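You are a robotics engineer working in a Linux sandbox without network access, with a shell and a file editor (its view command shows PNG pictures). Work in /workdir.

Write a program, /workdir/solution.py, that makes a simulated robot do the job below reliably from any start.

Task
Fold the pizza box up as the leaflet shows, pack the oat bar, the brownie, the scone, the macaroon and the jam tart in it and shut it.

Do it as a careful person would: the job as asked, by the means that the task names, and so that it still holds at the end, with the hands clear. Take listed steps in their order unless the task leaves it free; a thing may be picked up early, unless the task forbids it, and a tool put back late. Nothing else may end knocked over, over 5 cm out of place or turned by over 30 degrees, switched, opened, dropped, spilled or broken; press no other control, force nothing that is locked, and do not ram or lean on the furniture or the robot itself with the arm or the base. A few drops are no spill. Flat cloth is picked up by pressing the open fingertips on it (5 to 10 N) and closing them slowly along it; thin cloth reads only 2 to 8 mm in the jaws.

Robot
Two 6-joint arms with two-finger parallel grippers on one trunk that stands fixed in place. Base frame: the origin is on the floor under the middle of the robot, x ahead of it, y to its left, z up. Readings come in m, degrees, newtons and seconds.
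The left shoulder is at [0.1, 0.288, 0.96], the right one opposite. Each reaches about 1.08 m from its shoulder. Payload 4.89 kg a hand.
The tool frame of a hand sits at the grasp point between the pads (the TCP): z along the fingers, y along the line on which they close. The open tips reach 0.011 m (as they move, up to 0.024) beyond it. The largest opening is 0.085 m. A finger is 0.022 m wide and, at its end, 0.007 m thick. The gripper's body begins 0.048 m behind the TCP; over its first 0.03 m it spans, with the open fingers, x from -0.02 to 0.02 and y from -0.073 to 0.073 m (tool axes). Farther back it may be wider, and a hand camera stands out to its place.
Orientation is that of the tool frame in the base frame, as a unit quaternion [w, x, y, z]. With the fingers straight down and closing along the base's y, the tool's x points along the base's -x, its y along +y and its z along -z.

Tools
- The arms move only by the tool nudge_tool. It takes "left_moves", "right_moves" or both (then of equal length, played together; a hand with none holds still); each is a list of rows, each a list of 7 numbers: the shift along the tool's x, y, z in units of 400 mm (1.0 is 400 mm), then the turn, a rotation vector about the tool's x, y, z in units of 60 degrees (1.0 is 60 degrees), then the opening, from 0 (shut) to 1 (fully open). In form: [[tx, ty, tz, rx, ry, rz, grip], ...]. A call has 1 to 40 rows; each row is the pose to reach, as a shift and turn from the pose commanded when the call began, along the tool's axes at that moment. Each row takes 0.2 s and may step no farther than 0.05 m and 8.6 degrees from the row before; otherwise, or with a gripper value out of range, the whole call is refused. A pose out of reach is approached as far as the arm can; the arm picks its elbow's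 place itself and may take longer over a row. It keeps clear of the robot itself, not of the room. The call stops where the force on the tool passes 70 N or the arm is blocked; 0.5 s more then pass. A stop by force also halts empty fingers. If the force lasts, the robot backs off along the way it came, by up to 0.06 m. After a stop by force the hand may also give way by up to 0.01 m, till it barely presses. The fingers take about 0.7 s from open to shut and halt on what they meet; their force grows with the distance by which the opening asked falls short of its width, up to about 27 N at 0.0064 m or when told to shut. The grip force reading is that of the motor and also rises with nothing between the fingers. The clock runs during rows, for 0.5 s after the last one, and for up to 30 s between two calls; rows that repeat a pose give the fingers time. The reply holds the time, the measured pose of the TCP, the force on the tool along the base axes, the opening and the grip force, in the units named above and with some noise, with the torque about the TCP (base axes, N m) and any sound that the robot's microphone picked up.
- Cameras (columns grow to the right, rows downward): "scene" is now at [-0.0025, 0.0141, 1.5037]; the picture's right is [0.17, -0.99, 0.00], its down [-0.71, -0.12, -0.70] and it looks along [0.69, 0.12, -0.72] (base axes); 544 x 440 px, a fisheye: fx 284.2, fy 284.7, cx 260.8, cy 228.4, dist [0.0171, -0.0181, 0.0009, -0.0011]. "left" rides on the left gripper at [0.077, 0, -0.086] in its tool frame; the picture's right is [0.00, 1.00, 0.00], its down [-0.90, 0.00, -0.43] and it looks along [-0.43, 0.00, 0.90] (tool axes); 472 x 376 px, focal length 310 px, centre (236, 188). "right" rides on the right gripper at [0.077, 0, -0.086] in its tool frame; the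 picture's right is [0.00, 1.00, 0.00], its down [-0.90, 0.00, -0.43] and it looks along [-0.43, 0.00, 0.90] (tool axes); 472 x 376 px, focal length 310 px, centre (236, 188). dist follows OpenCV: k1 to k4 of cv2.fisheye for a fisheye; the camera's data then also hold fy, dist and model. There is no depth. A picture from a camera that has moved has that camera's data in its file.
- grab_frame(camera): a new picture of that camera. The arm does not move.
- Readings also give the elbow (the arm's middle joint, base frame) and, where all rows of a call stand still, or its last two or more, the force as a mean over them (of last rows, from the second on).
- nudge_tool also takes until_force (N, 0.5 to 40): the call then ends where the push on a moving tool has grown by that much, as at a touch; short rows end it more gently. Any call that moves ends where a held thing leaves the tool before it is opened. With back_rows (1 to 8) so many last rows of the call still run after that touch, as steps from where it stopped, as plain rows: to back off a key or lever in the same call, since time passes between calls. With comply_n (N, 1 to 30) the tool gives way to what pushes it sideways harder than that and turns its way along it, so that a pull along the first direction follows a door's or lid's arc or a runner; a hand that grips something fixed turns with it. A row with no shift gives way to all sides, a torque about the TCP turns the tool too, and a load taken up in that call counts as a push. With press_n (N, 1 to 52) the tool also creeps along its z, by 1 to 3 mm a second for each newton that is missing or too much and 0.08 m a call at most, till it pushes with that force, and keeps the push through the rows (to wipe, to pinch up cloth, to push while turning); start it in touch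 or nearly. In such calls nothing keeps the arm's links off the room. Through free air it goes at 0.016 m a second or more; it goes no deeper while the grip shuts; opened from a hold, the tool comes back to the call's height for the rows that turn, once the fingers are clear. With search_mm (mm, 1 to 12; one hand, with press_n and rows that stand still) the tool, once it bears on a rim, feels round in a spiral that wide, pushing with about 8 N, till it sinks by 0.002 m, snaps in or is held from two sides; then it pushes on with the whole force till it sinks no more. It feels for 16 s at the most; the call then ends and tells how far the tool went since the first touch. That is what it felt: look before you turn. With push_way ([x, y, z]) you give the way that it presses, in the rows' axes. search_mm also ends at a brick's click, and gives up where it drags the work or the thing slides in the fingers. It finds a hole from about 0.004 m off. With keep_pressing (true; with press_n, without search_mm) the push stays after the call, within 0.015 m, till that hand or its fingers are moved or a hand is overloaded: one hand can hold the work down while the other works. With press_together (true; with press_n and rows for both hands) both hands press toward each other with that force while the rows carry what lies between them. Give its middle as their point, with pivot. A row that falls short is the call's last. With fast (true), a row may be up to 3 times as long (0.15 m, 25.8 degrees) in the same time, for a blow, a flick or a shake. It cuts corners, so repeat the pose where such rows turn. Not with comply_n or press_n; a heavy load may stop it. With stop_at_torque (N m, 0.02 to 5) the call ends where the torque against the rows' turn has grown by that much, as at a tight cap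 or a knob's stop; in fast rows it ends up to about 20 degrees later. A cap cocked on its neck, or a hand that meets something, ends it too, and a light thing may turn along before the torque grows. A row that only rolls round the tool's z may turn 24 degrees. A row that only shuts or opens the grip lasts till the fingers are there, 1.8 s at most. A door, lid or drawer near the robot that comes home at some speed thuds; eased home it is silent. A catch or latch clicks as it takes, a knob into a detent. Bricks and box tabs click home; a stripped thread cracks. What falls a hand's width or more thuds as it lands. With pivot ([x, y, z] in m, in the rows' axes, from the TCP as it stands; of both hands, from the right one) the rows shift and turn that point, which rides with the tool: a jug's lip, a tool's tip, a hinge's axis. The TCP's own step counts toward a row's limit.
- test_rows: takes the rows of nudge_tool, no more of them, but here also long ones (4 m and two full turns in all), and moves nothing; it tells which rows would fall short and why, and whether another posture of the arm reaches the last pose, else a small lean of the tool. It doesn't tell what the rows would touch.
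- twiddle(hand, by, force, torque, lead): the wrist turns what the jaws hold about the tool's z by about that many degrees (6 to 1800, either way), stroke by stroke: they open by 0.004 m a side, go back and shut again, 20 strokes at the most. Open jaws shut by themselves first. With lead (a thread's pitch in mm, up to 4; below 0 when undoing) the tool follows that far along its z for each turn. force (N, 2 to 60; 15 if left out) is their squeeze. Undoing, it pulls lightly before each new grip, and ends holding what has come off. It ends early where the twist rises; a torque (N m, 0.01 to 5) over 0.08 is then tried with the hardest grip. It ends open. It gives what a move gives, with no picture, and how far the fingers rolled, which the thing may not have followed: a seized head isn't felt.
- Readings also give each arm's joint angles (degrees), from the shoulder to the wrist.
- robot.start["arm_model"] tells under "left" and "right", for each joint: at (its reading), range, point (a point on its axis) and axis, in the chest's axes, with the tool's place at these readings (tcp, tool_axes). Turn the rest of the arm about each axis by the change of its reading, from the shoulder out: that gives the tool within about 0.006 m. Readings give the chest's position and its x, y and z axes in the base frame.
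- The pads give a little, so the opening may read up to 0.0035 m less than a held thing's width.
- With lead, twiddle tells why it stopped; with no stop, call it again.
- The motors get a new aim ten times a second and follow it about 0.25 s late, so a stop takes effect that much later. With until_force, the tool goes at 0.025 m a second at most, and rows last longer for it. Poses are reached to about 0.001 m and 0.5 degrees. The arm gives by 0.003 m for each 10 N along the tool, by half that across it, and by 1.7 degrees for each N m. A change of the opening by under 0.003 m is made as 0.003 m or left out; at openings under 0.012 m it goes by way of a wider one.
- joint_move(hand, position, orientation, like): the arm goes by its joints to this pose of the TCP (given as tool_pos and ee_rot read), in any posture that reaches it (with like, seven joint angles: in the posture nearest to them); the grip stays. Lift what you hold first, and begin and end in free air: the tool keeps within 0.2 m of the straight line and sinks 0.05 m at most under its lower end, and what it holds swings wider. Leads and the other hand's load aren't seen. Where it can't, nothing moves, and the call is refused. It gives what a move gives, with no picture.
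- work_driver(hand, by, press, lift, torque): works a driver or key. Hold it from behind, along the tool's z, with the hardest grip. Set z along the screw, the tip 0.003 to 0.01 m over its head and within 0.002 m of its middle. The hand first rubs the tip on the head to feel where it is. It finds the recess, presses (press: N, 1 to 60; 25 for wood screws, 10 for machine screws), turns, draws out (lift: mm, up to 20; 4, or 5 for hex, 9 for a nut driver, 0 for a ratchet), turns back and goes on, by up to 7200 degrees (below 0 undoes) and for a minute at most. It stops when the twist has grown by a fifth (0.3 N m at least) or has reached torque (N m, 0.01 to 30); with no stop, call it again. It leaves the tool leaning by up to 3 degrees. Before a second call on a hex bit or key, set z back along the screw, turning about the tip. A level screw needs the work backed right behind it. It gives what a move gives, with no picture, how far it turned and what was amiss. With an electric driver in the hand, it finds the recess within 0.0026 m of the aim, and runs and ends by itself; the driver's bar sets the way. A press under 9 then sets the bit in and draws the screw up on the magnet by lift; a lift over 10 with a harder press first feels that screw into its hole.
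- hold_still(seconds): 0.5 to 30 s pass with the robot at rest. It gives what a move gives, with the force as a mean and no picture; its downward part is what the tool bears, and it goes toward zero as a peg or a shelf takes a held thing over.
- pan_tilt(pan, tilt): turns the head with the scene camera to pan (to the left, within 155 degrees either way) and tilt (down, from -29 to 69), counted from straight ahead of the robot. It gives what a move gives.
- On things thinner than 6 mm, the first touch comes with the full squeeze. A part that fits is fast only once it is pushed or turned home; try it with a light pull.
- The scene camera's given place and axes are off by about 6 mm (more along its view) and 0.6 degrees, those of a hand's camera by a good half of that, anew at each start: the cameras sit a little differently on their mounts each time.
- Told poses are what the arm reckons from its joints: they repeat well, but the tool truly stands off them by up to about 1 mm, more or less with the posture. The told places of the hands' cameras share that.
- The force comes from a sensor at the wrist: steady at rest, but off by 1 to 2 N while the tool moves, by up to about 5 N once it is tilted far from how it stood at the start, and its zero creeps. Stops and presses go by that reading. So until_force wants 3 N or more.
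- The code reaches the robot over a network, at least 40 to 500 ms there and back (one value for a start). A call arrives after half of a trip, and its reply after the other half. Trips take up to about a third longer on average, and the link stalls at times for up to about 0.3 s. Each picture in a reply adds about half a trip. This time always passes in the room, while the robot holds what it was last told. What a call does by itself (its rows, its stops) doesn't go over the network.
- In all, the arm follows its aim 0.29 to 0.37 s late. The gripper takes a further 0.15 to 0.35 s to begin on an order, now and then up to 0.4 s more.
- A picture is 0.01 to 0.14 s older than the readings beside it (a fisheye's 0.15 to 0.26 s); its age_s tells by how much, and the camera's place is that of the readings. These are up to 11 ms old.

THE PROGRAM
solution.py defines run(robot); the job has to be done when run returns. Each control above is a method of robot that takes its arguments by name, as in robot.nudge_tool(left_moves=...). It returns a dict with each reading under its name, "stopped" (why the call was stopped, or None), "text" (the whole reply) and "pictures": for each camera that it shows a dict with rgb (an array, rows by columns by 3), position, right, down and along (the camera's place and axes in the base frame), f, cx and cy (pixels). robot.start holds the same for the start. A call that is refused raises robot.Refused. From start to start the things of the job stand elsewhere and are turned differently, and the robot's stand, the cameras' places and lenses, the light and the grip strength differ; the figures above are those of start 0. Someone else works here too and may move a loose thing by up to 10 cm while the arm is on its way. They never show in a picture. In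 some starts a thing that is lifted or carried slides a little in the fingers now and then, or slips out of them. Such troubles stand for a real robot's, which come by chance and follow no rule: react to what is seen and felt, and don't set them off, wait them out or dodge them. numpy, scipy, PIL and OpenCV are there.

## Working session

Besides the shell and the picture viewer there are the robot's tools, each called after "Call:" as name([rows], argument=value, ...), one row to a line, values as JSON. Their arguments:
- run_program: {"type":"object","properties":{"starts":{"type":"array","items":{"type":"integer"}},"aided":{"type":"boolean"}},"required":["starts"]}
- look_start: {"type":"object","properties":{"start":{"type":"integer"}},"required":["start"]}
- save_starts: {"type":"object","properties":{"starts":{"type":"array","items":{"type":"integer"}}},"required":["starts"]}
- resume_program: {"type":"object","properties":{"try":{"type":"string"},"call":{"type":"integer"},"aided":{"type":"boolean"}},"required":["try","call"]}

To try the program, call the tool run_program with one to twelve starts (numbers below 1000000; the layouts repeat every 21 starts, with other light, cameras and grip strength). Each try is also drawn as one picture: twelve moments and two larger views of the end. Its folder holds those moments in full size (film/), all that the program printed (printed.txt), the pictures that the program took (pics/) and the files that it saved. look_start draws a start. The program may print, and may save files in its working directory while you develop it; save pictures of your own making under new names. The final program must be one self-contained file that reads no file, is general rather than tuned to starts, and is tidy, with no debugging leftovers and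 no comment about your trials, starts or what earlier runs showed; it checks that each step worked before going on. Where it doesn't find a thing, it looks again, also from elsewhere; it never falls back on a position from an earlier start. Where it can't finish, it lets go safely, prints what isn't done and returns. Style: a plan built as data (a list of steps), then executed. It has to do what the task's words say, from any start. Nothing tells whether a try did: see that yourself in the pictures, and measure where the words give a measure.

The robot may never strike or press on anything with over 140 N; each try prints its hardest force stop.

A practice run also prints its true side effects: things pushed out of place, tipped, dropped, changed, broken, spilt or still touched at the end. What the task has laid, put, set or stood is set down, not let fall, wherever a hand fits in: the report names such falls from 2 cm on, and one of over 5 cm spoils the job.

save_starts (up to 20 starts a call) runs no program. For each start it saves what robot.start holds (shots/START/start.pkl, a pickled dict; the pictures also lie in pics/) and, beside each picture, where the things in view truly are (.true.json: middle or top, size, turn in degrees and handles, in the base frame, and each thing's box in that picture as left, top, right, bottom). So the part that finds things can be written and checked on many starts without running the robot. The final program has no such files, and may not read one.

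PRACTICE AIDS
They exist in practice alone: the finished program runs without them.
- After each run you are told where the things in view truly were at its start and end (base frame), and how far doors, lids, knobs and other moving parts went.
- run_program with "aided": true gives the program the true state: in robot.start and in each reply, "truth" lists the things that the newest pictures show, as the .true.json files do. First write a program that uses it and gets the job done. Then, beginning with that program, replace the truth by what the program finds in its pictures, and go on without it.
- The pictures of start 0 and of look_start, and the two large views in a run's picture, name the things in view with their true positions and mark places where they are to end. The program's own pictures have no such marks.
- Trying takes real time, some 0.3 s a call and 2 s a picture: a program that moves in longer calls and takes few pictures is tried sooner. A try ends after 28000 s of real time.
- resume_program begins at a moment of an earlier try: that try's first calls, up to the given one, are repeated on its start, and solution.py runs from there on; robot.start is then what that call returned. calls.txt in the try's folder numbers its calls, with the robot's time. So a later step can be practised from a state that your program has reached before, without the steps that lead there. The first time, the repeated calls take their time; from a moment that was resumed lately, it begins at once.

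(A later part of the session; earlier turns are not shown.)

View /workdir/runs/055_start350/film.png

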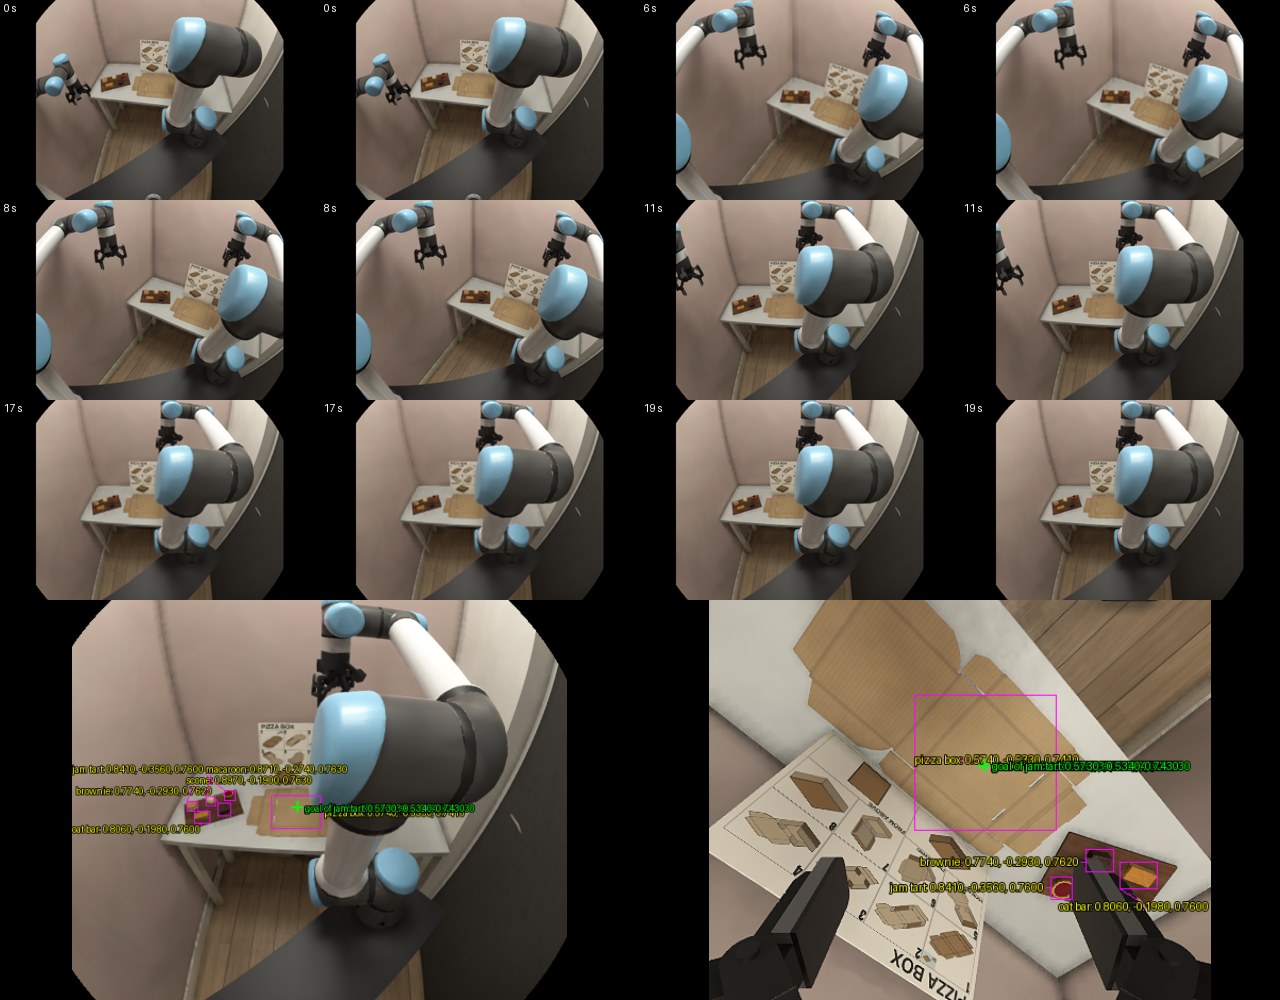

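```bash
cd /workdir; cat src/b_sight.py; cat tools/lg.py tools/s1.py
```

```text
# ---------------------------------------------------------------- pictures

class View:
    """A picture, its camera, and the balls of the arms that may hide things from it."""

    def __init__(self, name, picture, arms, mount):
        self.name, self.lens, self.arms = name, picture, arms
        self.shape = np.array(picture["rgb"].shape[:2])
        self.white = None
        self.mount(mount)

    def rgb(self):
        return cv2.GaussianBlur(np.asarray(self.lens["rgb"], np.float32), (0, 0), 0.6)

    def palest(self):
        rgb = self.rgb[::4, ::4].reshape(-1, 3)
        return np.median(rgb[rgb[:, 2] >= np.percentile(rgb[:, 2], 90)], 0)

    def shades(self):
        return np.dstack([tint(self.rgb) / 0.09, np.log(self.rgb[..., 1] + 8) / 0.4])

    def looks(self):
        """Hue and the log of colourfulness, which glare leaves alone, the log of brightness, and the grain."""
        r, g, b = cv2.split((cv2.GaussianBlur(self.rgb, (0, 0), 0.8) + 4) / (np.float32(self.white) + 4))
        blue = np.log(self.rgb[..., 2] + 4)
        grain = cv2.GaussianBlur(np.minimum(np.abs(blue - cv2.GaussianBlur(blue, (0, 0), 2.5)), 0.08), (0, 0), 2)
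        return np.dstack([np.degrees(np.arctan2(g - b, r - g)), np.log(np.hypot(g - b, r - g) + 1e-4), np.log(g), grain])

    def mount(self, error):
        """Correct the camera's told place by a shift and a turn in its own axes, and by its arm's level offset."""
        told = np.stack([self.lens[key] for key in ("right", "down", "along")], 1)
        self.place = self.lens["position"] + told @ error[:3] + (*error[6:], 0)
        self.R = told @ cv2.Rodrigues(np.array(error[3:6]))[0]

    def pixels(self, points):
        seen, lens = (points - self.place) @ self.R, self.lens
        if lens.get("model") == "fisheye":
            aside = np.hypot(seen[..., 0], seen[..., 1]) + 1e-9
            angle = np.arctan2(aside, seen[..., 2])
            scale = angle * np.polyval([*lens["dist"][::-1], 1], angle ** 2) / aside
        else:
            scale = 1 / np.maximum(seen[..., 2], 1e-3)
        return seen[..., :2] * scale[..., None] * [lens["f"], lens.get("fy", lens["f"])] + [lens["cx"], lens["cy"]]

    def at(self, pixels, layers=None):
        flat = pixels.reshape(len(pixels), -1, 2).astype(np.float32)
        layers = self.rgb if layers is None else layers
        return cv2.remap(layers, flat, None, cv2.INTER_LINEAR).reshape(pixels.shape[:-1] + layers.shape[2:])

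    def sees(self, points):
        pixels = self.pixels(points)
        inside = ((pixels > 3) & (pixels < self.shape[::-1] - 4)).all(-1)
        return inside & in_sight(self.place, self.R[:, 2], points, self.arms)


def in_sight(eye, along, points, arms):
    """Whether points lie ahead of an eye with no ball of the arms in between."""
    rays = (points - eye).astype(np.float32)
    length = np.linalg.norm(rays, axis=-1)
    rays /= length[..., None]
    free = rays @ along > 0.55
    for *centre, radius in arms:
        to = centre - eye
        if to @ to > (radius + 0.02) ** 2:
            ahead = rays @ to
            free &= (ahead < math.sqrt(to @ to - (radius * 1.1) ** 2)) | (ahead > length)
    return free


def grid(centre, x, half, pitch):
    """Points of a level raster: rows run along x, columns to its left."""
    rows, columns = (np.arange(-round(h / pitch), round(h / pitch) + 1) * pitch for h in half)
    return centre + rows[:, None, None] * x + columns[None, :, None] * cross(Z, x)


def tint(rgb):
    """How much more red than green and green than blue a colour has, whatever its brightness."""
    return -np.diff(np.log(rgb + 8), axis=-1)


def stencil(polygons, shape):
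    mask = np.zeros(shape, np.uint8)
    for polygon in polygons:
        cv2.fillConvexPoly(mask, cv2.convexHull(np.round(np.clip(polygon, -3e3, 3e3) * 16).astype(np.int32)), 1, shift=4)
    return mask


def grown(mask, cells):
    size = 2 * abs(cells) + 1
    change = cv2.dilate if cells > 0 else cv2.erode
    return change(mask.astype(np.uint8), cv2.getStructuringElement(cv2.MORPH_ELLIPSE, (size, size))) > 0


def shadows(carton, eye):
    """Each panel as it covers the table when seen from the eye."""
    return [eye + (c - eye) * ((carton.centre[2] - eye[2]) / (c[:, 2:] - eye[2])) for c in map(carton.corners, PANELS)]


def covered(carton, eye, points):
    """The cells of a raster that the carton covers."""
    steps = np.stack([points[0, 1] - points[0, 0], points[1, 0] - points[0, 0]], 1)
    return stencil([(c - points[0, 0]) @ steps / (steps[:, 0] @ steps[:, 0]) for c in shadows(carton, eye)], points.shape[:2])


# ---------------------------------------------------------------- finding the carton

def search_carton(view, guess, reach, turns):
    """The place within reach of a guess where the carton's outline covers card and has none around it, with a score."""
    pitch = 0.005
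    points = grid(guess.centre, X, (reach + 0.43, reach + 0.43), pitch)
    rgb, seen = view.at(view.pixels(points)), view.sees(points)
    brightness = np.percentile(rgb[seen][:, 1], 85) if seen.any() else 1.0
    card = (np.clip((rgb[..., 1] - rgb[..., 2]) / brightness, 0, 0.3) - 0.13) * seen
    patch, best = grid(guess.centre, X, (0.43, 0.43), pitch), (-1.0, guess)
    for yaw in guess.yaw + turns:
        inside = covered(guess.placed(guess.centre, yaw), view.place, patch) > 0
        ring = grown(inside, 6) & ~inside
        weights = inside / inside.sum() - ring / ring.sum()
        scores = cv2.matchTemplate(card.astype(np.float32), weights.astype(np.float32), cv2.TM_CCORR)
        row, column = np.unravel_index(scores.argmax(), scores.shape)
        if scores[row, column] > best[0]:
            best = (scores[row, column], guess.placed(points[row + len(patch) // 2, column + len(patch) // 2], yaw))
    return best


def outline_marks():
    """Points along the panels' edges, except at the tabs: panel, place (along, away) and the edge's direction."""
    marks = []
    for k, panel in enumerate(PANELS.values()):
        corners = np.array(panel.outline)
        for a, b in zip(corners, np.roll(corners, -1, 0)):
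            length = np.linalg.norm(b - a)
            count = int(length / 0.006)
            marks += [(k, *(a + (b - a) * t / count), *(b - a) / length) for t in range(1, count)]
    return np.array([mark for mark in marks if mark[0] != list(PANELS).index("inner wall") or not 0.032 < abs(mark[1]) < 0.07])


MARKS = outline_marks()


def marks_of(marks, names):
    """Which marks lie on these panels or on those that hang from them."""
    return np.isin(marks[:, 0], [list(PANELS).index(n) for name in names for n in with_children(name)])


def mark_places(carton, marks):
    """Each mark's place, the direction of its edge and the normal of its panel."""
    point, along, away, face = np.array([carton.plate(name) for name in PANELS])[marks[:, 0].astype(int)].transpose(1, 0, 2)
    return point + marks[:, 1:2] * along + marks[:, 2:3] * away, marks[:, 3:4] * along + marks[:, 4:5] * away, face


def contour(carton, view):
    """The marks on the carton's contour in a view, which face of the card shows there, and the contour's normals."""
    faces = [[carton.corners(name) + s * CARD / 2 * carton.plate(name)[3] for s in (-1, 1)] for name in PANELS]
    mask = stencil([2 * view.pixels(np.vstack(both)) for both in faces], 2 * view.shape)
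    points, edge, face = mark_places(carton, MARKS)
    pixels = view.pixels(points)
    normals = (view.pixels(points + 0.001 * edge) - pixels) @ [[0, 1], [-1, 0]]
    normals /= np.linalg.norm(normals, axis=1)[:, None] + 1e-9
    thickness = view.pixels(points + CARD / 2 * face) - pixels
    found = []
    for normal in (normals, -normals):
        side = np.sign((thickness * normal).sum(1))
        probes = (pixels + side[:, None] * thickness)[:, None] + normal[:, None] * np.array([-4, 1.2, 3, 6])[:, None]
        filled = cv2.remap(mask, 2 * probes.astype(np.float32), None, cv2.INTER_NEAREST)
        found.append(np.c_[MARKS, side, normal][(filled == [1, 0, 0, 0]).all(1) & view.sees(points)])
    return np.vstack(found)


def contour_pixels(carton, view, marks):
    points, _, face = mark_places(carton, marks)
    return view.pixels(points + marks[:, 5:6] * face * CARD / 2)


def card_edges(view, pixels, normals, reach):
    """How far along each normal the card gives way to the table; nan where it doesn't."""
    steps = np.arange(-reach - 2.5, reach + 3, 0.5)
    rgb = view.at(pixels[:, None] + steps[:, None] * normals[:, None])
    brown = rgb[..., 0] - rgb[..., 2]
    hue = tint(rgb).sum(-1)
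    inner, outer = np.s_[:, :-10], np.s_[:, 10:]
    likely = (hue[inner] - hue[outer] > 0.25) & (rgb[..., 2][outer] > 1.15 * rgb[..., 2][inner])
    fall = (brown[:, 3:-7] - brown[:, 7:-3]) / (np.maximum(brown[inner], 0) + 10)
    best = (fall * likely * (1 - 0.3 * np.abs(steps[5:-5]) / reach)).argmax(1)
    rows = np.arange(len(pixels))
    window = brown[rows[:, None], best[:, None] + np.arange(11)]
    share = np.clip((window - window[:, -1:]) / np.maximum(window[:, :1] - window[:, -1:], 1), 0, 1)
    return np.where(likely[rows, best] & (fall[rows, best] > 0.15), steps[best] + 0.5 * share.sum(1) - 0.25, np.nan)


def fit_carton(carton, views, play, mounts=None, height_play=1e-6):
    """Fit the carton's contour to the views. play tells how far panels may be off, in degrees. If mounts are
    given, they are fitted too. Returns the carton and, for each view, the marks it should show and which it does."""
    names, cameras = list(play), sorted({view.name for view in views}) if mounts else []
    spread = [0.02, 0.02, height_play, 3.0, *play.values()]
    for camera in cameras:
        spread += [0.006] * 3 + [0.008] * 3 + [1e-6] * 2 if camera == "scene" else [0.003] * 3 + [0.005] * 3 + [0.0012] * 2
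    spread = np.array(spread)

    def model(state):
        values = state * spread
        for view in views if mounts else ():
            mounts[view.name] = values[4 + len(names):].reshape(-1, 8)[cameras.index(view.name)]
            view.mount(mounts[view.name])
        bent = {name: carton.angles[name] + change for name, change in zip(names, values[4:])}
        return Carton(carton.centre + values[:3], carton.yaw + values[3], {**carton.angles, **bent})

    state = np.zeros(len(spread))
    for reach in (28, 16, 10, 6, 4, 3):
        now, matches = model(state), []
        for view in views:
            marks = contour(now, view)
            if len(marks):
                pixels = contour_pixels(now, view, marks)
                offsets = card_edges(view, pixels, marks[:, 6:], min(reach, 6) if view.name == "scene" else reach)
                matches.append((view, marks, (pixels * marks[:, 6:]).sum(1) + offsets))
        if not matches:
            return carton, []

        def misses(state):
            now = model(state)
            return np.concatenate([(contour_pixels(now, view, marks) * marks[:, 6:]).sum(1) - target
                                   for view, marks, target in matches])

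        miss = misses(state)
        slopes = np.stack([(misses(state + 0.01 * e) - miss) / 0.01 for e in np.eye(len(state))], 1)
        found, change = np.isfinite(miss), np.zeros(len(state))
        for scale in np.geomspace(reach, reach / 5, 6):
            weights = 0.5 / (1 + ((miss[found] + slopes[found] @ change) / scale) ** 2) ** 2
            weighted = slopes[found].T * weights
            change = -np.linalg.solve(weighted @ slopes[found] + np.eye(len(state)), weighted @ miss[found] + state)
        state = state + change
    good = np.split(np.abs(np.nan_to_num(misses(state), nan=9)) < 1.5, np.cumsum([len(m[1]) for m in matches]))
    return model(state), [(view, marks, hits) for (view, marks, _), hits in zip(matches, good)]


# ---------------------------------------------------------------- finding the table and the board

class Table(NamedTuple):
    """The table top: its front edge's right end, the level direction away from that edge, its length and depth."""
    corner: np.ndarray
    inward: np.ndarray
    length: float
    depth: float

    @property
    def R(self):
        return np.stack([self.inward, cross(Z, self.inward), Z], 1)

    def local(self, points):
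        return (points - self.corner) @ self.R

    def block(self, low, high):
        low, high = np.array(low), np.array(high)
        return Block(self.corner + self.R @ (low + high) / 2, self.R, (high - low) / 2)


def bare_table(view, carton, points):
    """The cells of a raster that look like the table around the carton."""
    rgb, seen = view.at(view.pixels(points)), view.sees(points)
    card = covered(carton, view.place, points)
    around = rgb[grown(card, 10) & ~grown(card, 3) & seen]
    around = around[around[:, 2] >= np.median(around[:, 2])]
    colour = np.median(around, 0)
    off = np.abs(tint(cv2.blur(rgb, (3, 3))) - tint(colour))
    return grown(grown(seen & (off < [0.065, 0.11]).all(-1) & (rgb[..., 1] > 0.62 * colour[1]), -1), 1), card, seen


def find_table(view, carton):
    pitch = 0.004
    points = grid(carton.centre, carton.x, (0.6, 0.9), pitch)
    bare, card, seen = bare_table(view, carton, points)
    rim = points[1:][bare[1:] & ~bare[:-1] & (grown(seen, -3) & ~grown(card, 3))[1:]] - carton.centre
    best = (0, None)
    for yaw in np.arange(-45, 45, 0.5):
        depth = rim @ swing(carton.x, carton.y, yaw)[0]
        counts = np.convolve(np.histogram(depth, np.arange(-0.4, 0.0, pitch))[0], np.ones(3), "same")
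        if counts.max() > best[0]:
            best = (counts.max(), rim[np.abs(depth + 0.4 - (counts.argmax() + 0.5) * pitch) < 0.01])
    if best[0] < 0.15 / pitch:
        raise Failed("the table's edge was not found")
    middle = best[1].mean(0)
    inward = unit(cross(np.linalg.svd(best[1] - middle, full_matrices=False)[2][0], Z))
    inward *= -np.sign(inward @ middle)
    front = Table(carton.centre + middle - inward * pitch / 2, inward, 0.0, 0.0)
    strip = grid(front.corner, inward, (0.016, 0.9), pitch)
    cells = np.rint((strip - points[0, 0]) @ np.stack([carton.x, carton.y], 1) / pitch).astype(int)
    cells = tuple(np.clip(cells[..., k], 0, bare.shape[k] - 1) for k in (0, 1))
    edge = (bare[cells][-1] & ~bare[cells][0]) | card[cells].any(0)
    edge = np.flatnonzero(np.convolve(edge, np.ones(7), "same") == 7)
    lacking = max(round(TABLE_LENGTH / pitch) - np.ptp(edge) - 6, 0)
    hidden = np.r_[~grown(seen, -3)[cells].all(0)[:edge.min() - 4][::-1][:lacking], False].argmin()
    right, left = (np.array([edge.min() - 3 - hidden, edge.max() + 3]) - strip.shape[1] // 2) * pitch
    depth, along, _ = front.local(points[bare]).T
    far = np.percentile(depth[(along > left - 0.2) & (along < left)], 99.5)
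    return Table(front.corner + right * front.R[:, 1], inward, left - right, far)


def find_leaflet(view, carton, table):
    """The block behind the blank in which the leaflet stands, wide enough for all that hides the wall there."""
    along = np.arange(0.05, table.length - 0.05, 0.005)
    behind = table.corner + np.array([[(table.depth + d, a, 0) for a in along] for d in np.arange(0.02, 0.1, 0.01)]) @ table.R.T
    pink = tint(view.at(view.pixels(behind))) @ [1, -1]
    other = np.median(pink, 0) < np.median(pink[:, -30:]) - 0.06
    other = along[np.convolve(other | ~view.sees(behind).all(0), np.ones(9), "same") > 7]
    foot = max(table.depth - 0.13, *(table.local(carton.corners(name))[:, 0].max() for name in PANELS))
    return table.block((foot, other.min(initial=table.length / 2) - 0.02, 0), (table.depth, other.max(initial=0.1) + 0.02, 0.32))


def find_board(view, carton, table):
    """The block that the serving board and the pastries on it take up."""
    pitch = 0.004
    points = grid(table.corner + table.R @ (table.depth / 2, table.length / 2, 0) + 0.008 * Z, table.inward,
                  (table.depth / 2 - 0.005, table.length / 2 - 0.005), pitch)
    rgb = view.at(view.pixels(points))
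    bare, card, seen = bare_table(view, carton, points)
    colour = np.median(rgb[bare], 0)
    wood = seen & ~grown(card, 2) & (rgb[..., 2] < 0.55 * colour[2]) & (tint(rgb)[..., 0] > tint(colour)[0] + 0.15)
    count, labels, stats, _ = cv2.connectedComponentsWithStats(grown(grown(grown(wood, 2), -5), 3).astype(np.uint8))
    if count < 2 or stats[1:, 4].max() * pitch ** 2 < 0.02:
        raise Failed("the serving board was not found")
    centre, size, yaw = cv2.minAreaRect(points[labels == 1 + stats[1:, 4].argmax()][:, :2].astype(np.float32))
    return Block(np.array([*centre, table.corner[2] + 0.018]), turn(Z, yaw), np.array([*size, 0.036]) / 2 + pitch / 2)
import sys,pickle,numpy as np
sys.path.insert(0,'/workdir/tools')
from mock import load
S=load()
def log(run): return pickle.load(open(f'/workdir/runs/{run}/log.pkl','rb'))
_init=S.View.__init__
S.View.__init__=lambda s,n,p,a,m:_init(s,n,p,a,np.r_[m,0,0][:8])
"""s1.py RUN: replays the survey's fit and draws the marks"""
import sys; sys.path.insert(0,'/workdir/tools')
from lg import *
from PIL import Image,ImageDraw
L=[e for e in log(sys.argv[1]) if e['step'].startswith('find')]; k=[i for i,e in enumerate(L) if e['camera']!='scene'][0]
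V=[S.View(e['camera'],e['picture'],e['arms'],np.zeros(8)) for e in L[k-1:k+6]]
cell=S.Cell.__new__(S.Cell); cell.mounts={c:np.zeros(8) for c in('left','right','scene')}; cell.carton=S.Carton(*L[k]['carton'])
cell.carton,matches=S.fit_carton(cell.carton,V,{},cell.mounts,height_play=0.01); S.measure_room(cell,V[0]); print(cell.carton.centre,cell.carton.yaw,cell.table,cell.table.local(cell.fixtures['leaflet'].centre),cell.fixtures['leaflet'].half)
W=Image.new('RGB',(472*3,376*2))
for i,(v,m,h) in enumerate(matches[1:]):
    a,b=cell.telling(cell.carton,v,m); print(i,h[a].sum(),a.sum(),h[b].sum(),b.sum(),cell.agrees(cell.carton,[(v,m,h)]))
    im=Image.fromarray(np.asarray(v.lens['rgb'],np.uint8)); d=ImageDraw.Draw(im)
    for q,hh,t in zip(S.contour_pixels(cell.carton,v,m),h,a|b): d.ellipse([q[0]-1,q[1]-1,q[0]+1,q[1]+1],fill=(0,255,0) if hh else (255,0,0) if t else (0,0,255))
    W.paste(im,(472*(i%3),376*(i//3)))
W.save('/workdir/view/a.png')
print({k:(v*1000).round(1) for k,v in cell.mounts.items()})
tp=S.true_pose({a:b for e in L for a,b in e['truth'].items()}); true=S.Carton([*tp[0],0.74],tp[1]); print('true',tp)
for v in V[1:]:
    v.mount(np.zeros(8)); c,m=S.fit_carton(true,[v],{}); print(v.name,v.lens['age_s'],(v.R.T@(c.centre-true.centre)*1000).round(1),round(c.yaw-true.yaw,2),m[0][2].mean().round(2))
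```

```bash
cd /workdir; grep -n '== roll' -A75 runs/055_start329/trace.txt | cut -c1-230
```

```text
263:== roll the front wall over its ears and lock it
264-216 595.3 right let_go<hold<together n3  p[0.4743, -0.5137, 0.7876] F[-0.4, 0.9, -1.0] w0.041 g0.1 oF[-1.0, -1.0, -1.0] stopped in row 3 (right hand): the held thing left the tool; the commanded pose is now the measured one 
265-217 596.8 right let_go<hold n3  p[0.4753, -0.5145, 0.8061] F[-0.5, 1.2, -0.4] w0.041 g0.0 oF[-1.0, -1.0, -1.0]  
266-218 598.0 right rise<let_go<hold n2  p[0.4752, -0.5145, 0.8413] F[-0.8, 0.8, -0.2] w0.041 g0.1 oF[-1.0, -1.0, -1.0]  
267-219 601.7 right park<make_way<hold<together n14  p[0.157, -0.7877, 1.0393] F[0.0, 0.6, -0.2] w0.041 g0.1 oF[-1.0, -1.0, -0.0]  
268-220 606.7 left join<travel<hold<together n16  p[0.4633, -0.5068, 0.8507] F[-0.8, -0.7, -1.1] w0.0432 g0.0 oF[0.0, 0.0, 0.0]  
269-221 611.0 left hold<together<roll_wall n17 {'until_force': 8} p[0.4635, -0.5065, 0.7696] F[-1.0, -1.0, -0.8] w0.0432 g0.0 oF[0.0, 0.0, 0.0]  
270-222 614.5 left press<hold<together<roll_wall n8 {'press_n': 40, 'keep_pressing': True} p[0.463, -0.5078, 0.7655] F[-5.7, 1.5, 37.7] w0.0432 g9.0 oF[1.0, 1.0, 0.0]  
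271-223 620.7 right join<travel<look<together n21  p[0.4628, -0.4488, 0.952] F[-0.1, 0.8, -0.8] w0.085 g0.2 oF[-4.0, 1.0, 39.0]  
272-224 622.1 hold_still wait<_view<look<together<roll_wall
273-225  grab_frame _view<look<together<roll_wall
274-     true {'fw': 39, 'wt': 17}
275-     look 23 right ok moved [ 0.6 -0.4] err [-0.4 -1.1] -0.2 
276-226 629.2 right join<travel<together<roll_wall n29  p[0.655, -0.4025, 0.8677] F[-0.9, 0.2, -0.4] w0.0403 g0.2 oF[-5.0, 1.0, 39.0]  
277-227 633.3 right roll_wall n16  p[0.5937, -0.462, 0.8346] F[1.1, 2.4, 2.0] w0.0403 g0.2 oF[-4.0, 0.0, 39.0]  
278-228 638.0 right roll_wall n19  p[0.5857, -0.4707, 0.7933] F[1.1, 1.9, 10.4] w0.041 g3.3 oF[-4.0, -0.0, 39.0]  
279-229 645.0 right roll_wall n26  p[0.5928, -0.4647, 0.7981] F[-12.4, -7.4, 19.3] w0.0317 g26.8 oF[-3.0, -0.0, 38.0]  
280-230 646.7 right roll_wall n4  p[0.5933, -0.4644, 0.7977] F[-19.0, -2.7, 52.3] w0.0317 g28.0 oF[-1.0, -1.0, 39.0]  
281-231 647.8 right grip<roll_wall n1  p[0.5938, -0.4645, 0.7975] F[-18.2, -3.0, 52.5] w0.0317 g28.0 oF[-1.0, -1.0, 39.0]  
282-   # rolled right 0.04 0.0317 [-18.2  -3.   52.5]
283-232 650.5 right grip<roll_wall n1  p[0.5938, -0.4651, 0.7984] F[0.8, 1.6, -0.7] w0.0346 g0.1 oF[-4.0, -1.0, 40.0]  
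284-233 652.2 right rise<roll_wall n3  p[0.5949, -0.4614, 0.8419] F[-0.2, 1.3, -0.1] w0.0346 g0.2 oF[-2.0, 1.0, 41.0]  
285-!! roll the front wall over its ears and lock it: the inner wall did not roll over
286-234 653.7 left let_go<withdraw n3  p[0.4626, -0.5059, 0.7717] F[-0.9, -1.6, -1.5] w0.0403 g0.0 oF[0.0, 1.0, 0.0] stopped in row 3 (left hand): the held thing left the tool; the commanded pose is now the measured one 
287-235 655.2 left let_go<withdraw n3  p[0.4646, -0.5075, 0.8044] F[-0.7, -1.3, -1.1] w0.0432 g0.0 oF[0.0, 1.0, -0.0]  
288-236 656.4 left rise<let_go<withdraw n2  p[0.4637, -0.5069, 0.8407] F[-0.4, -1.1, -1.3] w0.0432 g0.1 oF[-0.0, 1.0, -0.0]  
289-237 661.9 left park<find_again n23  p[0.3298, 0.152, 1.239] F[-0.1, 0.6, -0.8] w0.0432 g0.0 oF[-0.0, 1.0, 0.0]  
290-238 666.9 right park<find_again n16  p[0.3276, -0.6885, 1.2406] F[0.5, 0.7, -0.3] w0.0346 g0.0 oF[0.0, 0.0, -0.0]  
291-239 668.1 pan_tilt head_view<find_again
292-240 669.5 hold_still wait<_view<head_view<find_again
293-241  grab_frame _view<head_view<find_again
294-   # again 0.06 [-0.025 -0.025  0.   ] 0.0
295-242 673.3 right join<travel<look<find_again n11  p[0.438, -0.5115, 0.957] F[1.4, 0.8, -0.1] w0.0853 g0.0 oF[-1.0, -0.0, -1.0]  
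296-243 674.6 hold_still wait<_view<look<find_again
297-244  grab_frame _view<look<find_again
298-     true {'fw': 50, 'iw': 22}
299-     look 25 right BAD moved [0. 0.] err [16.  12.6] 2.9 
300-245 681.8 right join<travel<look<find_again n29  p[0.4737, -0.5029, 0.9599] F[-0.2, 0.6, -0.9] w0.0853 g0.0 oF[-0.0, -1.0, -1.0]  
301-246 683.2 hold_still wait<_view<look<find_again
302-247  grab_frame _view<look<find_again
303-     look 26 right ok moved [-2.2  0.6] err [13.8 13.2] -0.0 
304-248 685.9 right park<make_way<hold<together n5  p[0.3878, -0.6118, 1.0383] F[0.3, 0.8, 0.0] w0.0853 g0.0 oF[0.0, -1.0, -0.0]  
305-249 691.5 left join<travel<hold<together n23  p[0.4607, -0.5119, 0.8516] F[0.0, -0.6, -1.3] w0.0432 g0.1 oF[0.0, 1.0, -0.0]  
306-250 695.8 left hold<together<roll_wall n17 {'until_force': 8} p[0.4611, -0.5117, 0.7705] F[-0.4, -1.3, -0.9] w0.0432 g0.1 oF[0.0, 1.0, -1.0]  
307-251 698.9 left press<hold<together<roll_wall n8 {'press_n': 40, 'keep_pressing': True} p[0.4606, -0.5125, 0.7666] F[-6.1, 8.8, 39.5] w0.0436 g10.0 oF[0.0, 1.0, -0.0]  
308-252 703.0 right join<travel<look<together n11  p[0.4657, -0.5224, 0.9604] F[0.2, 0.9, 0.1] w0.0853 g0.0 oF[-6.0, 7.0, 40.0]  
309-253 704.4 hold_still wait<_view<look<together<roll_wall
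310-254  grab_frame _view<look<together<roll_wall
311-     look 27 right BAD moved [0. 0.] err [12.8 13.7] -0.2 
312-255 708.9 right join<travel<look<together n16  p[0.4002, -0.5547, 0.9481] F[-1.2, 0.9, -0.6] w0.0853 g0.1 oF[-5.0, 7.0, 39.0]  
313-256 710.3 hold_still wait<_view<look<together<roll_wall
314-257  grab_frame _view<look<together<roll_wall
315-     look 28 right BAD moved [0. 0.] err [12.8 14.1] -0.2 
316-!! roll the front wall over its ears and lock it: the carton is not seen where it should be
317-258 712.2 left let_go<withdraw n3  p[0.4611, -0.5112, 0.7734] F[-0.6, -1.3, -2.0] w0.0518 g0.1 oF[-1.0, 1.0, -1.0] stopped in row 3 (left hand): the held thing left the tool; the commanded pose is now the measured one 
318-259 713.6 left let_go<withdraw n3  p[0.4611, -0.5111, 0.8059] F[-0.4, -0.8, -1.6] w0.0432 g0.0 oF[-1.0, 1.0, -1.0]  
319-260 714.9 left rise<let_go<withdraw n2  p[0.4611, -0.5113, 0.8418] F[-0.1, -1.1, -1.5] w0.0428 g0.0 oF[-1.0, 1.0, -1.0]  
320-261 720.8 left park<find_again n25  p[0.3298, 0.1518, 1.2406] F[0.0, -0.4, -1.0] w0.0428 g0.0 oF[-1.0, 2.0, -0.0]  
321-262 724.6 right park<find_again n10  p[0.3271, -0.6887, 1.2407] F[0.0, 0.8, -0.4] w0.0853 g0.1 oF[0.0, -0.0, -1.0]  
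322-263 725.8 pan_tilt head_view<find_again
323-264 727.2 hold_still wait<_view<head_view<find_again
324-265  grab_frame _view<head_view<find_again
325-   # again 0.059 [-0.01 -0.01  0.  ] 4.0
326-266 731.0 right join<travel<look<find_again n11  p[0.4744, -0.5016, 0.9621] F[-0.2, 1.3, 0.2] w0.0853 g0.0 oF[0.0, 0.0, -1.0]  
327-267 732.3 hold_still wait<_view<look<find_again
328-268  grab_frame _view<look<find_again
329-     look 30 right ok moved [-2.8  0. ] err [13.4 13. ] -0.1 
330-269 735.1 right park<make_way<hold<together n5  p[0.3885, -0.6108, 1.0393] F[-0.3, 1.1, 0.2] w0.0853 g0.1 oF[0.0, -0.0, -0.0]  
331-270 740.7 left join<travel<hold<together n23  p[0.4615, -0.512, 0.8518] F[-0.2, -0.5, -0.5] w0.0428 g0.1 oF[0.0, 1.0, 0.0]  
332-271 745.0 left hold<together<roll_wall n17 {'until_force': 8} p[0.4618, -0.5124, 0.7708] F[-0.5, -1.1, -1.4] w0.0428 g0.2 oF[0.0, 1.0, 0.0]  
333-272 747.5 left press<hold<together<roll_wall n8 {'press_n': 40, 'keep_pressing': True} p[0.4614, -0.5129, 0.7666] F[-6.9, 9.9, 39.2] w0.0436 g10.7 oF[0.0, 1.0, -0.0]  
334-273 751.4 right join<travel<look<together n10  p[0.4656, -0.5217, 0.9605] F[0.0, 1.3, 0.0] w0.0853 g0.0 oF[-6.0, 9.0, 39.0]  
335-274 752.8 hold_still wait<_view<look<together<roll_wall
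336-275  grab_frame _view<look<together<roll_wall
337-     look 31 right BAD moved [0. 0.] err [13.5 13.8] 0.0 
338-276 757.7 right join<travel<look<together n18  p[0.4017, -0.5547, 0.9479] F[-1.2, 0.6, -0.4] w0.0853 g0.0 oF[-4.0, 6.0, 39.0]  
```

```bash
cd /workdir; grep -n '== stand the front' -A42 runs/055_start329/trace.txt | cut -c1-210; cat tools/show.py; python3 tools/show.py 055_start329 view/a.png 3 1.0 21 22 23 25 26 27
```

```text
220:== stand the front wall up
221-180 500.9 left let_go<hold<together n3  p[0.5276, -0.4508, 0.7766] F[-1.0, -0.9, -0.7] w0.0526 g0.1 oF[-0.0, 1.0, -0.0] stopped in row 3 (left hand): the held thing left the tool; the commanded pose is now 
222-181 502.4 left let_go<hold n3  p[0.5296, -0.4517, 0.8055] F[-1.2, -1.0, -0.3] w0.0428 g0.1 oF[-0.0, 1.0, -0.0]  
223-182 503.6 left rise<let_go<hold n2  p[0.5295, -0.4515, 0.8415] F[-1.8, -1.3, -1.3] w0.0428 g0.1 oF[0.0, 1.0, -0.0]  
224-183 508.6 left park<make_way<hold<together n20  p[0.3292, 0.152, 1.039] F[-0.2, -0.8, 0.2] w0.0428 g0.1 oF[0.0, 1.0, -0.0]  
225-184 513.9 right join<travel<hold<together n22  p[0.483, -0.4968, 0.8515] F[1.5, -0.4, 0.4] w0.0428 g0.1 oF[-0.0, -0.0, -0.0]  
226-185 518.4 right hold<together<lift_edge<raise_front n17 {'until_force': 8} p[0.483, -0.4967, 0.7712] F[1.8, -0.3, 0.3] w0.0428 g0.1 oF[-0.0, -0.0, -0.0]  
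227-186 522.2 right press<hold<together<lift_edge n8 {'press_n': 40, 'keep_pressing': True} p[0.484, -0.4955, 0.7676] F[-2.3, 1.9, 40.6] w0.0349 g7.9 oF[-0.0, -0.0, -0.0]  
228-187 526.4 left join<travel<look<together n16  p[0.5319, -0.3382, 0.8758] F[-0.9, -1.0, 0.3] w0.0853 g0.1 oF[-3.0, 1.0, 39.0]  
229-188 527.7 hold_still wait<_view<look<together<lift_edge
230-189  grab_frame _view<look<together<lift_edge<raise_front
231-     true {'fbe': 91}
232-     look 21 left ok moved [-0.9 -1.3] err [-0.8 -1.1] -0.0 
233-190 530.8 left join<travel<together<lift_edge n8  p[0.6525, -0.3351, 0.8449] F[-0.8, -1.0, -0.9] w0.0 g33.8 oF[-3.0, 2.0, 39.0]  
234-191 533.1 left lift_edge<raise_front n3  p[0.6511, -0.3351, 0.77] F[-0.7, -0.5, -1.0] w0.0 g33.2 oF[-3.0, 1.0, 39.0]  
235-192 535.7 left lift_edge<raise_front n11 {'until_force': 4} p[0.6514, -0.3355, 0.7645] F[-0.8, 0.4, 1.3] w0.0 g33.7 oF[-2.0, 2.0, 38.0] stopped in row 9 (left hand): the force on the tool changed by as much
236-193 537.0 left lift_edge<raise_front n2  p[0.6512, -0.3354, 0.7647] F[-0.8, 0.0, -0.8] w0.0 g33.9 oF[-3.0, 1.0, 39.0]  
237-194 539.8 left lift_edge<raise_front n16 {'until_force': 4} p[0.6467, -0.3401, 0.7644] F[0.2, 0.5, -0.1] w0.0 g31.7 oF[-3.0, 1.0, 38.0] stopped in row 11 (left hand): the force on the tool changed by as muc
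238-195 541.7 left lift_edge<raise_front n5  p[0.6463, -0.3401, 0.7645] F[6.6, 6.7, 1.9] w0.0 g31.9 oF[-3.0, 0.0, 38.0]  
239-196 543.3 left lift_edge<raise_front n4  p[0.6462, -0.3403, 0.7646] F[8.4, 10.7, 1.6] w0.0 g32.2 oF[-3.0, -0.0, 39.0]  
240-197 545.2 left along_arc<lift_edge<raise_front n5  p[0.6443, -0.3425, 0.7821] F[10.0, 11.7, 1.6] w0.0 g31.6 oF[-3.0, 0.0, 38.0]  
241-   # pried inner wall left 10.0 15.4
242-198 548.7 left along_arc<lift_edge<raise_front n13  p[0.6337, -0.3533, 0.803] F[5.6, 12.7, 10.6] w0.0 g32.0 oF[-2.0, -1.0, 38.0]  
243-   # lifted 17.1
244-199 550.0 left lift_edge<raise_front n2  p[0.6467, -0.3396, 0.8019] F[-0.5, -0.3, -1.1] w0.0 g33.9 oF[-3.0, -1.0, 39.0]  
245-200 551.2 left rise<lift_edge<raise_front n2  p[0.6467, -0.3395, 0.8427] F[-0.1, -0.4, -1.0] w0.0 g33.6 oF[-3.0, 0.0, 39.0]  
246-201 553.1 right let_go<hold<together n3  p[0.4825, -0.4968, 0.7866] F[1.8, 0.0, 0.1] w0.0457 g0.9 oF[0.0, -0.0, -1.0] stopped in row 3 (right hand): the held thing left the tool; the commanded pose is now t
247-202 554.5 right let_go<hold n3  p[0.4829, -0.4969, 0.8062] F[2.0, 0.3, 0.4] w0.0428 g0.0 oF[-1.0, -1.0, -1.0]  
248-203 555.8 right rise<let_go<hold n2  p[0.4825, -0.4968, 0.8417] F[1.3, 0.4, 0.2] w0.0428 g0.0 oF[-0.0, -0.0, -0.0]  
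249-204 560.3 right join<travel<hold<together n14  p[0.4751, -0.5138, 0.8519] F[-1.2, 1.2, -0.8] w0.0428 g0.0 oF[-0.0, -0.0, -1.0]  
250-205 564.6 right hold<together<raise_front n17 {'until_force': 8} p[0.4752, -0.5138, 0.7719] F[0.0, 1.0, -0.7] w0.0428 g0.1 oF[0.0, -0.0, 0.0]  
251-206 567.0 right press<hold<together<raise_front n8 {'press_n': 40, 'keep_pressing': True} p[0.4756, -0.5144, 0.7666] F[-2.0, 5.2, 38.4] w0.0436 g8.7 oF[-0.0, 0.0, -0.0]  
252-207 571.3 left join<travel<look<together n16  p[0.4818, -0.3589, 0.9052] F[-0.9, -1.6, 0.5] w0.0853 g0.1 oF[-2.0, 5.0, 38.0]  
253-208 572.6 hold_still wait<_view<look<together<raise_front
254-209  grab_frame _view<look<together<raise_front
255-     look 22 left ok moved [ 0.3 -0.6] err [-0.5 -1.4] -0.0 
256-210 577.4 left join<travel<together<raise_front n17  p[0.6516, -0.3284, 0.8484] F[-1.1, -1.4, -1.0] w0.0 g31.9 oF[-2.0, 5.0, 41.0]  
257-211 579.0 left raise_front n4  p[0.6518, -0.3282, 0.7685] F[-0.9, -0.3, -0.8] w0.0 g31.1 oF[-2.0, 5.0, 42.0]  
258-212 587.9 left raise_front n40  p[0.5374, -0.4389, 0.8289] F[2.4, 1.6, 4.0] w0.0 g31.3 oF[-2.0, 5.0, 41.0]  
259-213 589.4 left raise_front n3  p[0.5298, -0.4463, 0.8256] F[0.9, 1.1, 2.6] w0.0 g31.7 oF[-2.0, 4.0, 40.0]  
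260-   # front left 4.8
261-214 592.4 left raise_front n11  p[0.6198, -0.3581, 0.8622] F[-0.6, -1.1, -1.3] w0.0 g31.6 oF[-2.0, 4.0, 40.0]  
262-215 593.5 left rise<raise_front n1  p[0.6198, -0.3582, 0.8621] F[-0.7, -1.7, -0.9] w0.0 g31.0 oF[-2.0, 4.0, 41.0]  
"""show.py RUN out.png cols scale i j k ... : montage of logged views"""
import sys; sys.path.insert(0,'/workdir/tools')
import pickle,numpy as np
from PIL import Image,ImageDraw
run,out,cols,sc=sys.argv[1:5]; cols=int(cols); sc=float(sc); L=pickle.load(open(f'/workdir/runs/{run}/log.pkl','rb'))
ims=[]
for k in map(int,sys.argv[5:]):
    im=Image.fromarray(np.asarray(L[k]['picture']['rgb'],np.uint8)); im=im.resize((int(im.width*sc),int(im.height*sc)),Image.LANCZOS)
    ImageDraw.Draw(im).text((3,3),f"{k} {L[k]['camera']} t{L[k]['t']}",fill=(255,255,0)); ims.append(im)
w=max(i.width for i in ims);h=max(i.height for i in ims); W=Image.new('RGB',(w*cols,h*((len(ims)+cols-1)//cols)))
for k,im in enumerate(ims): W.paste(im,(w*(k%cols),h*(k//cols)))
W.save(out)
```

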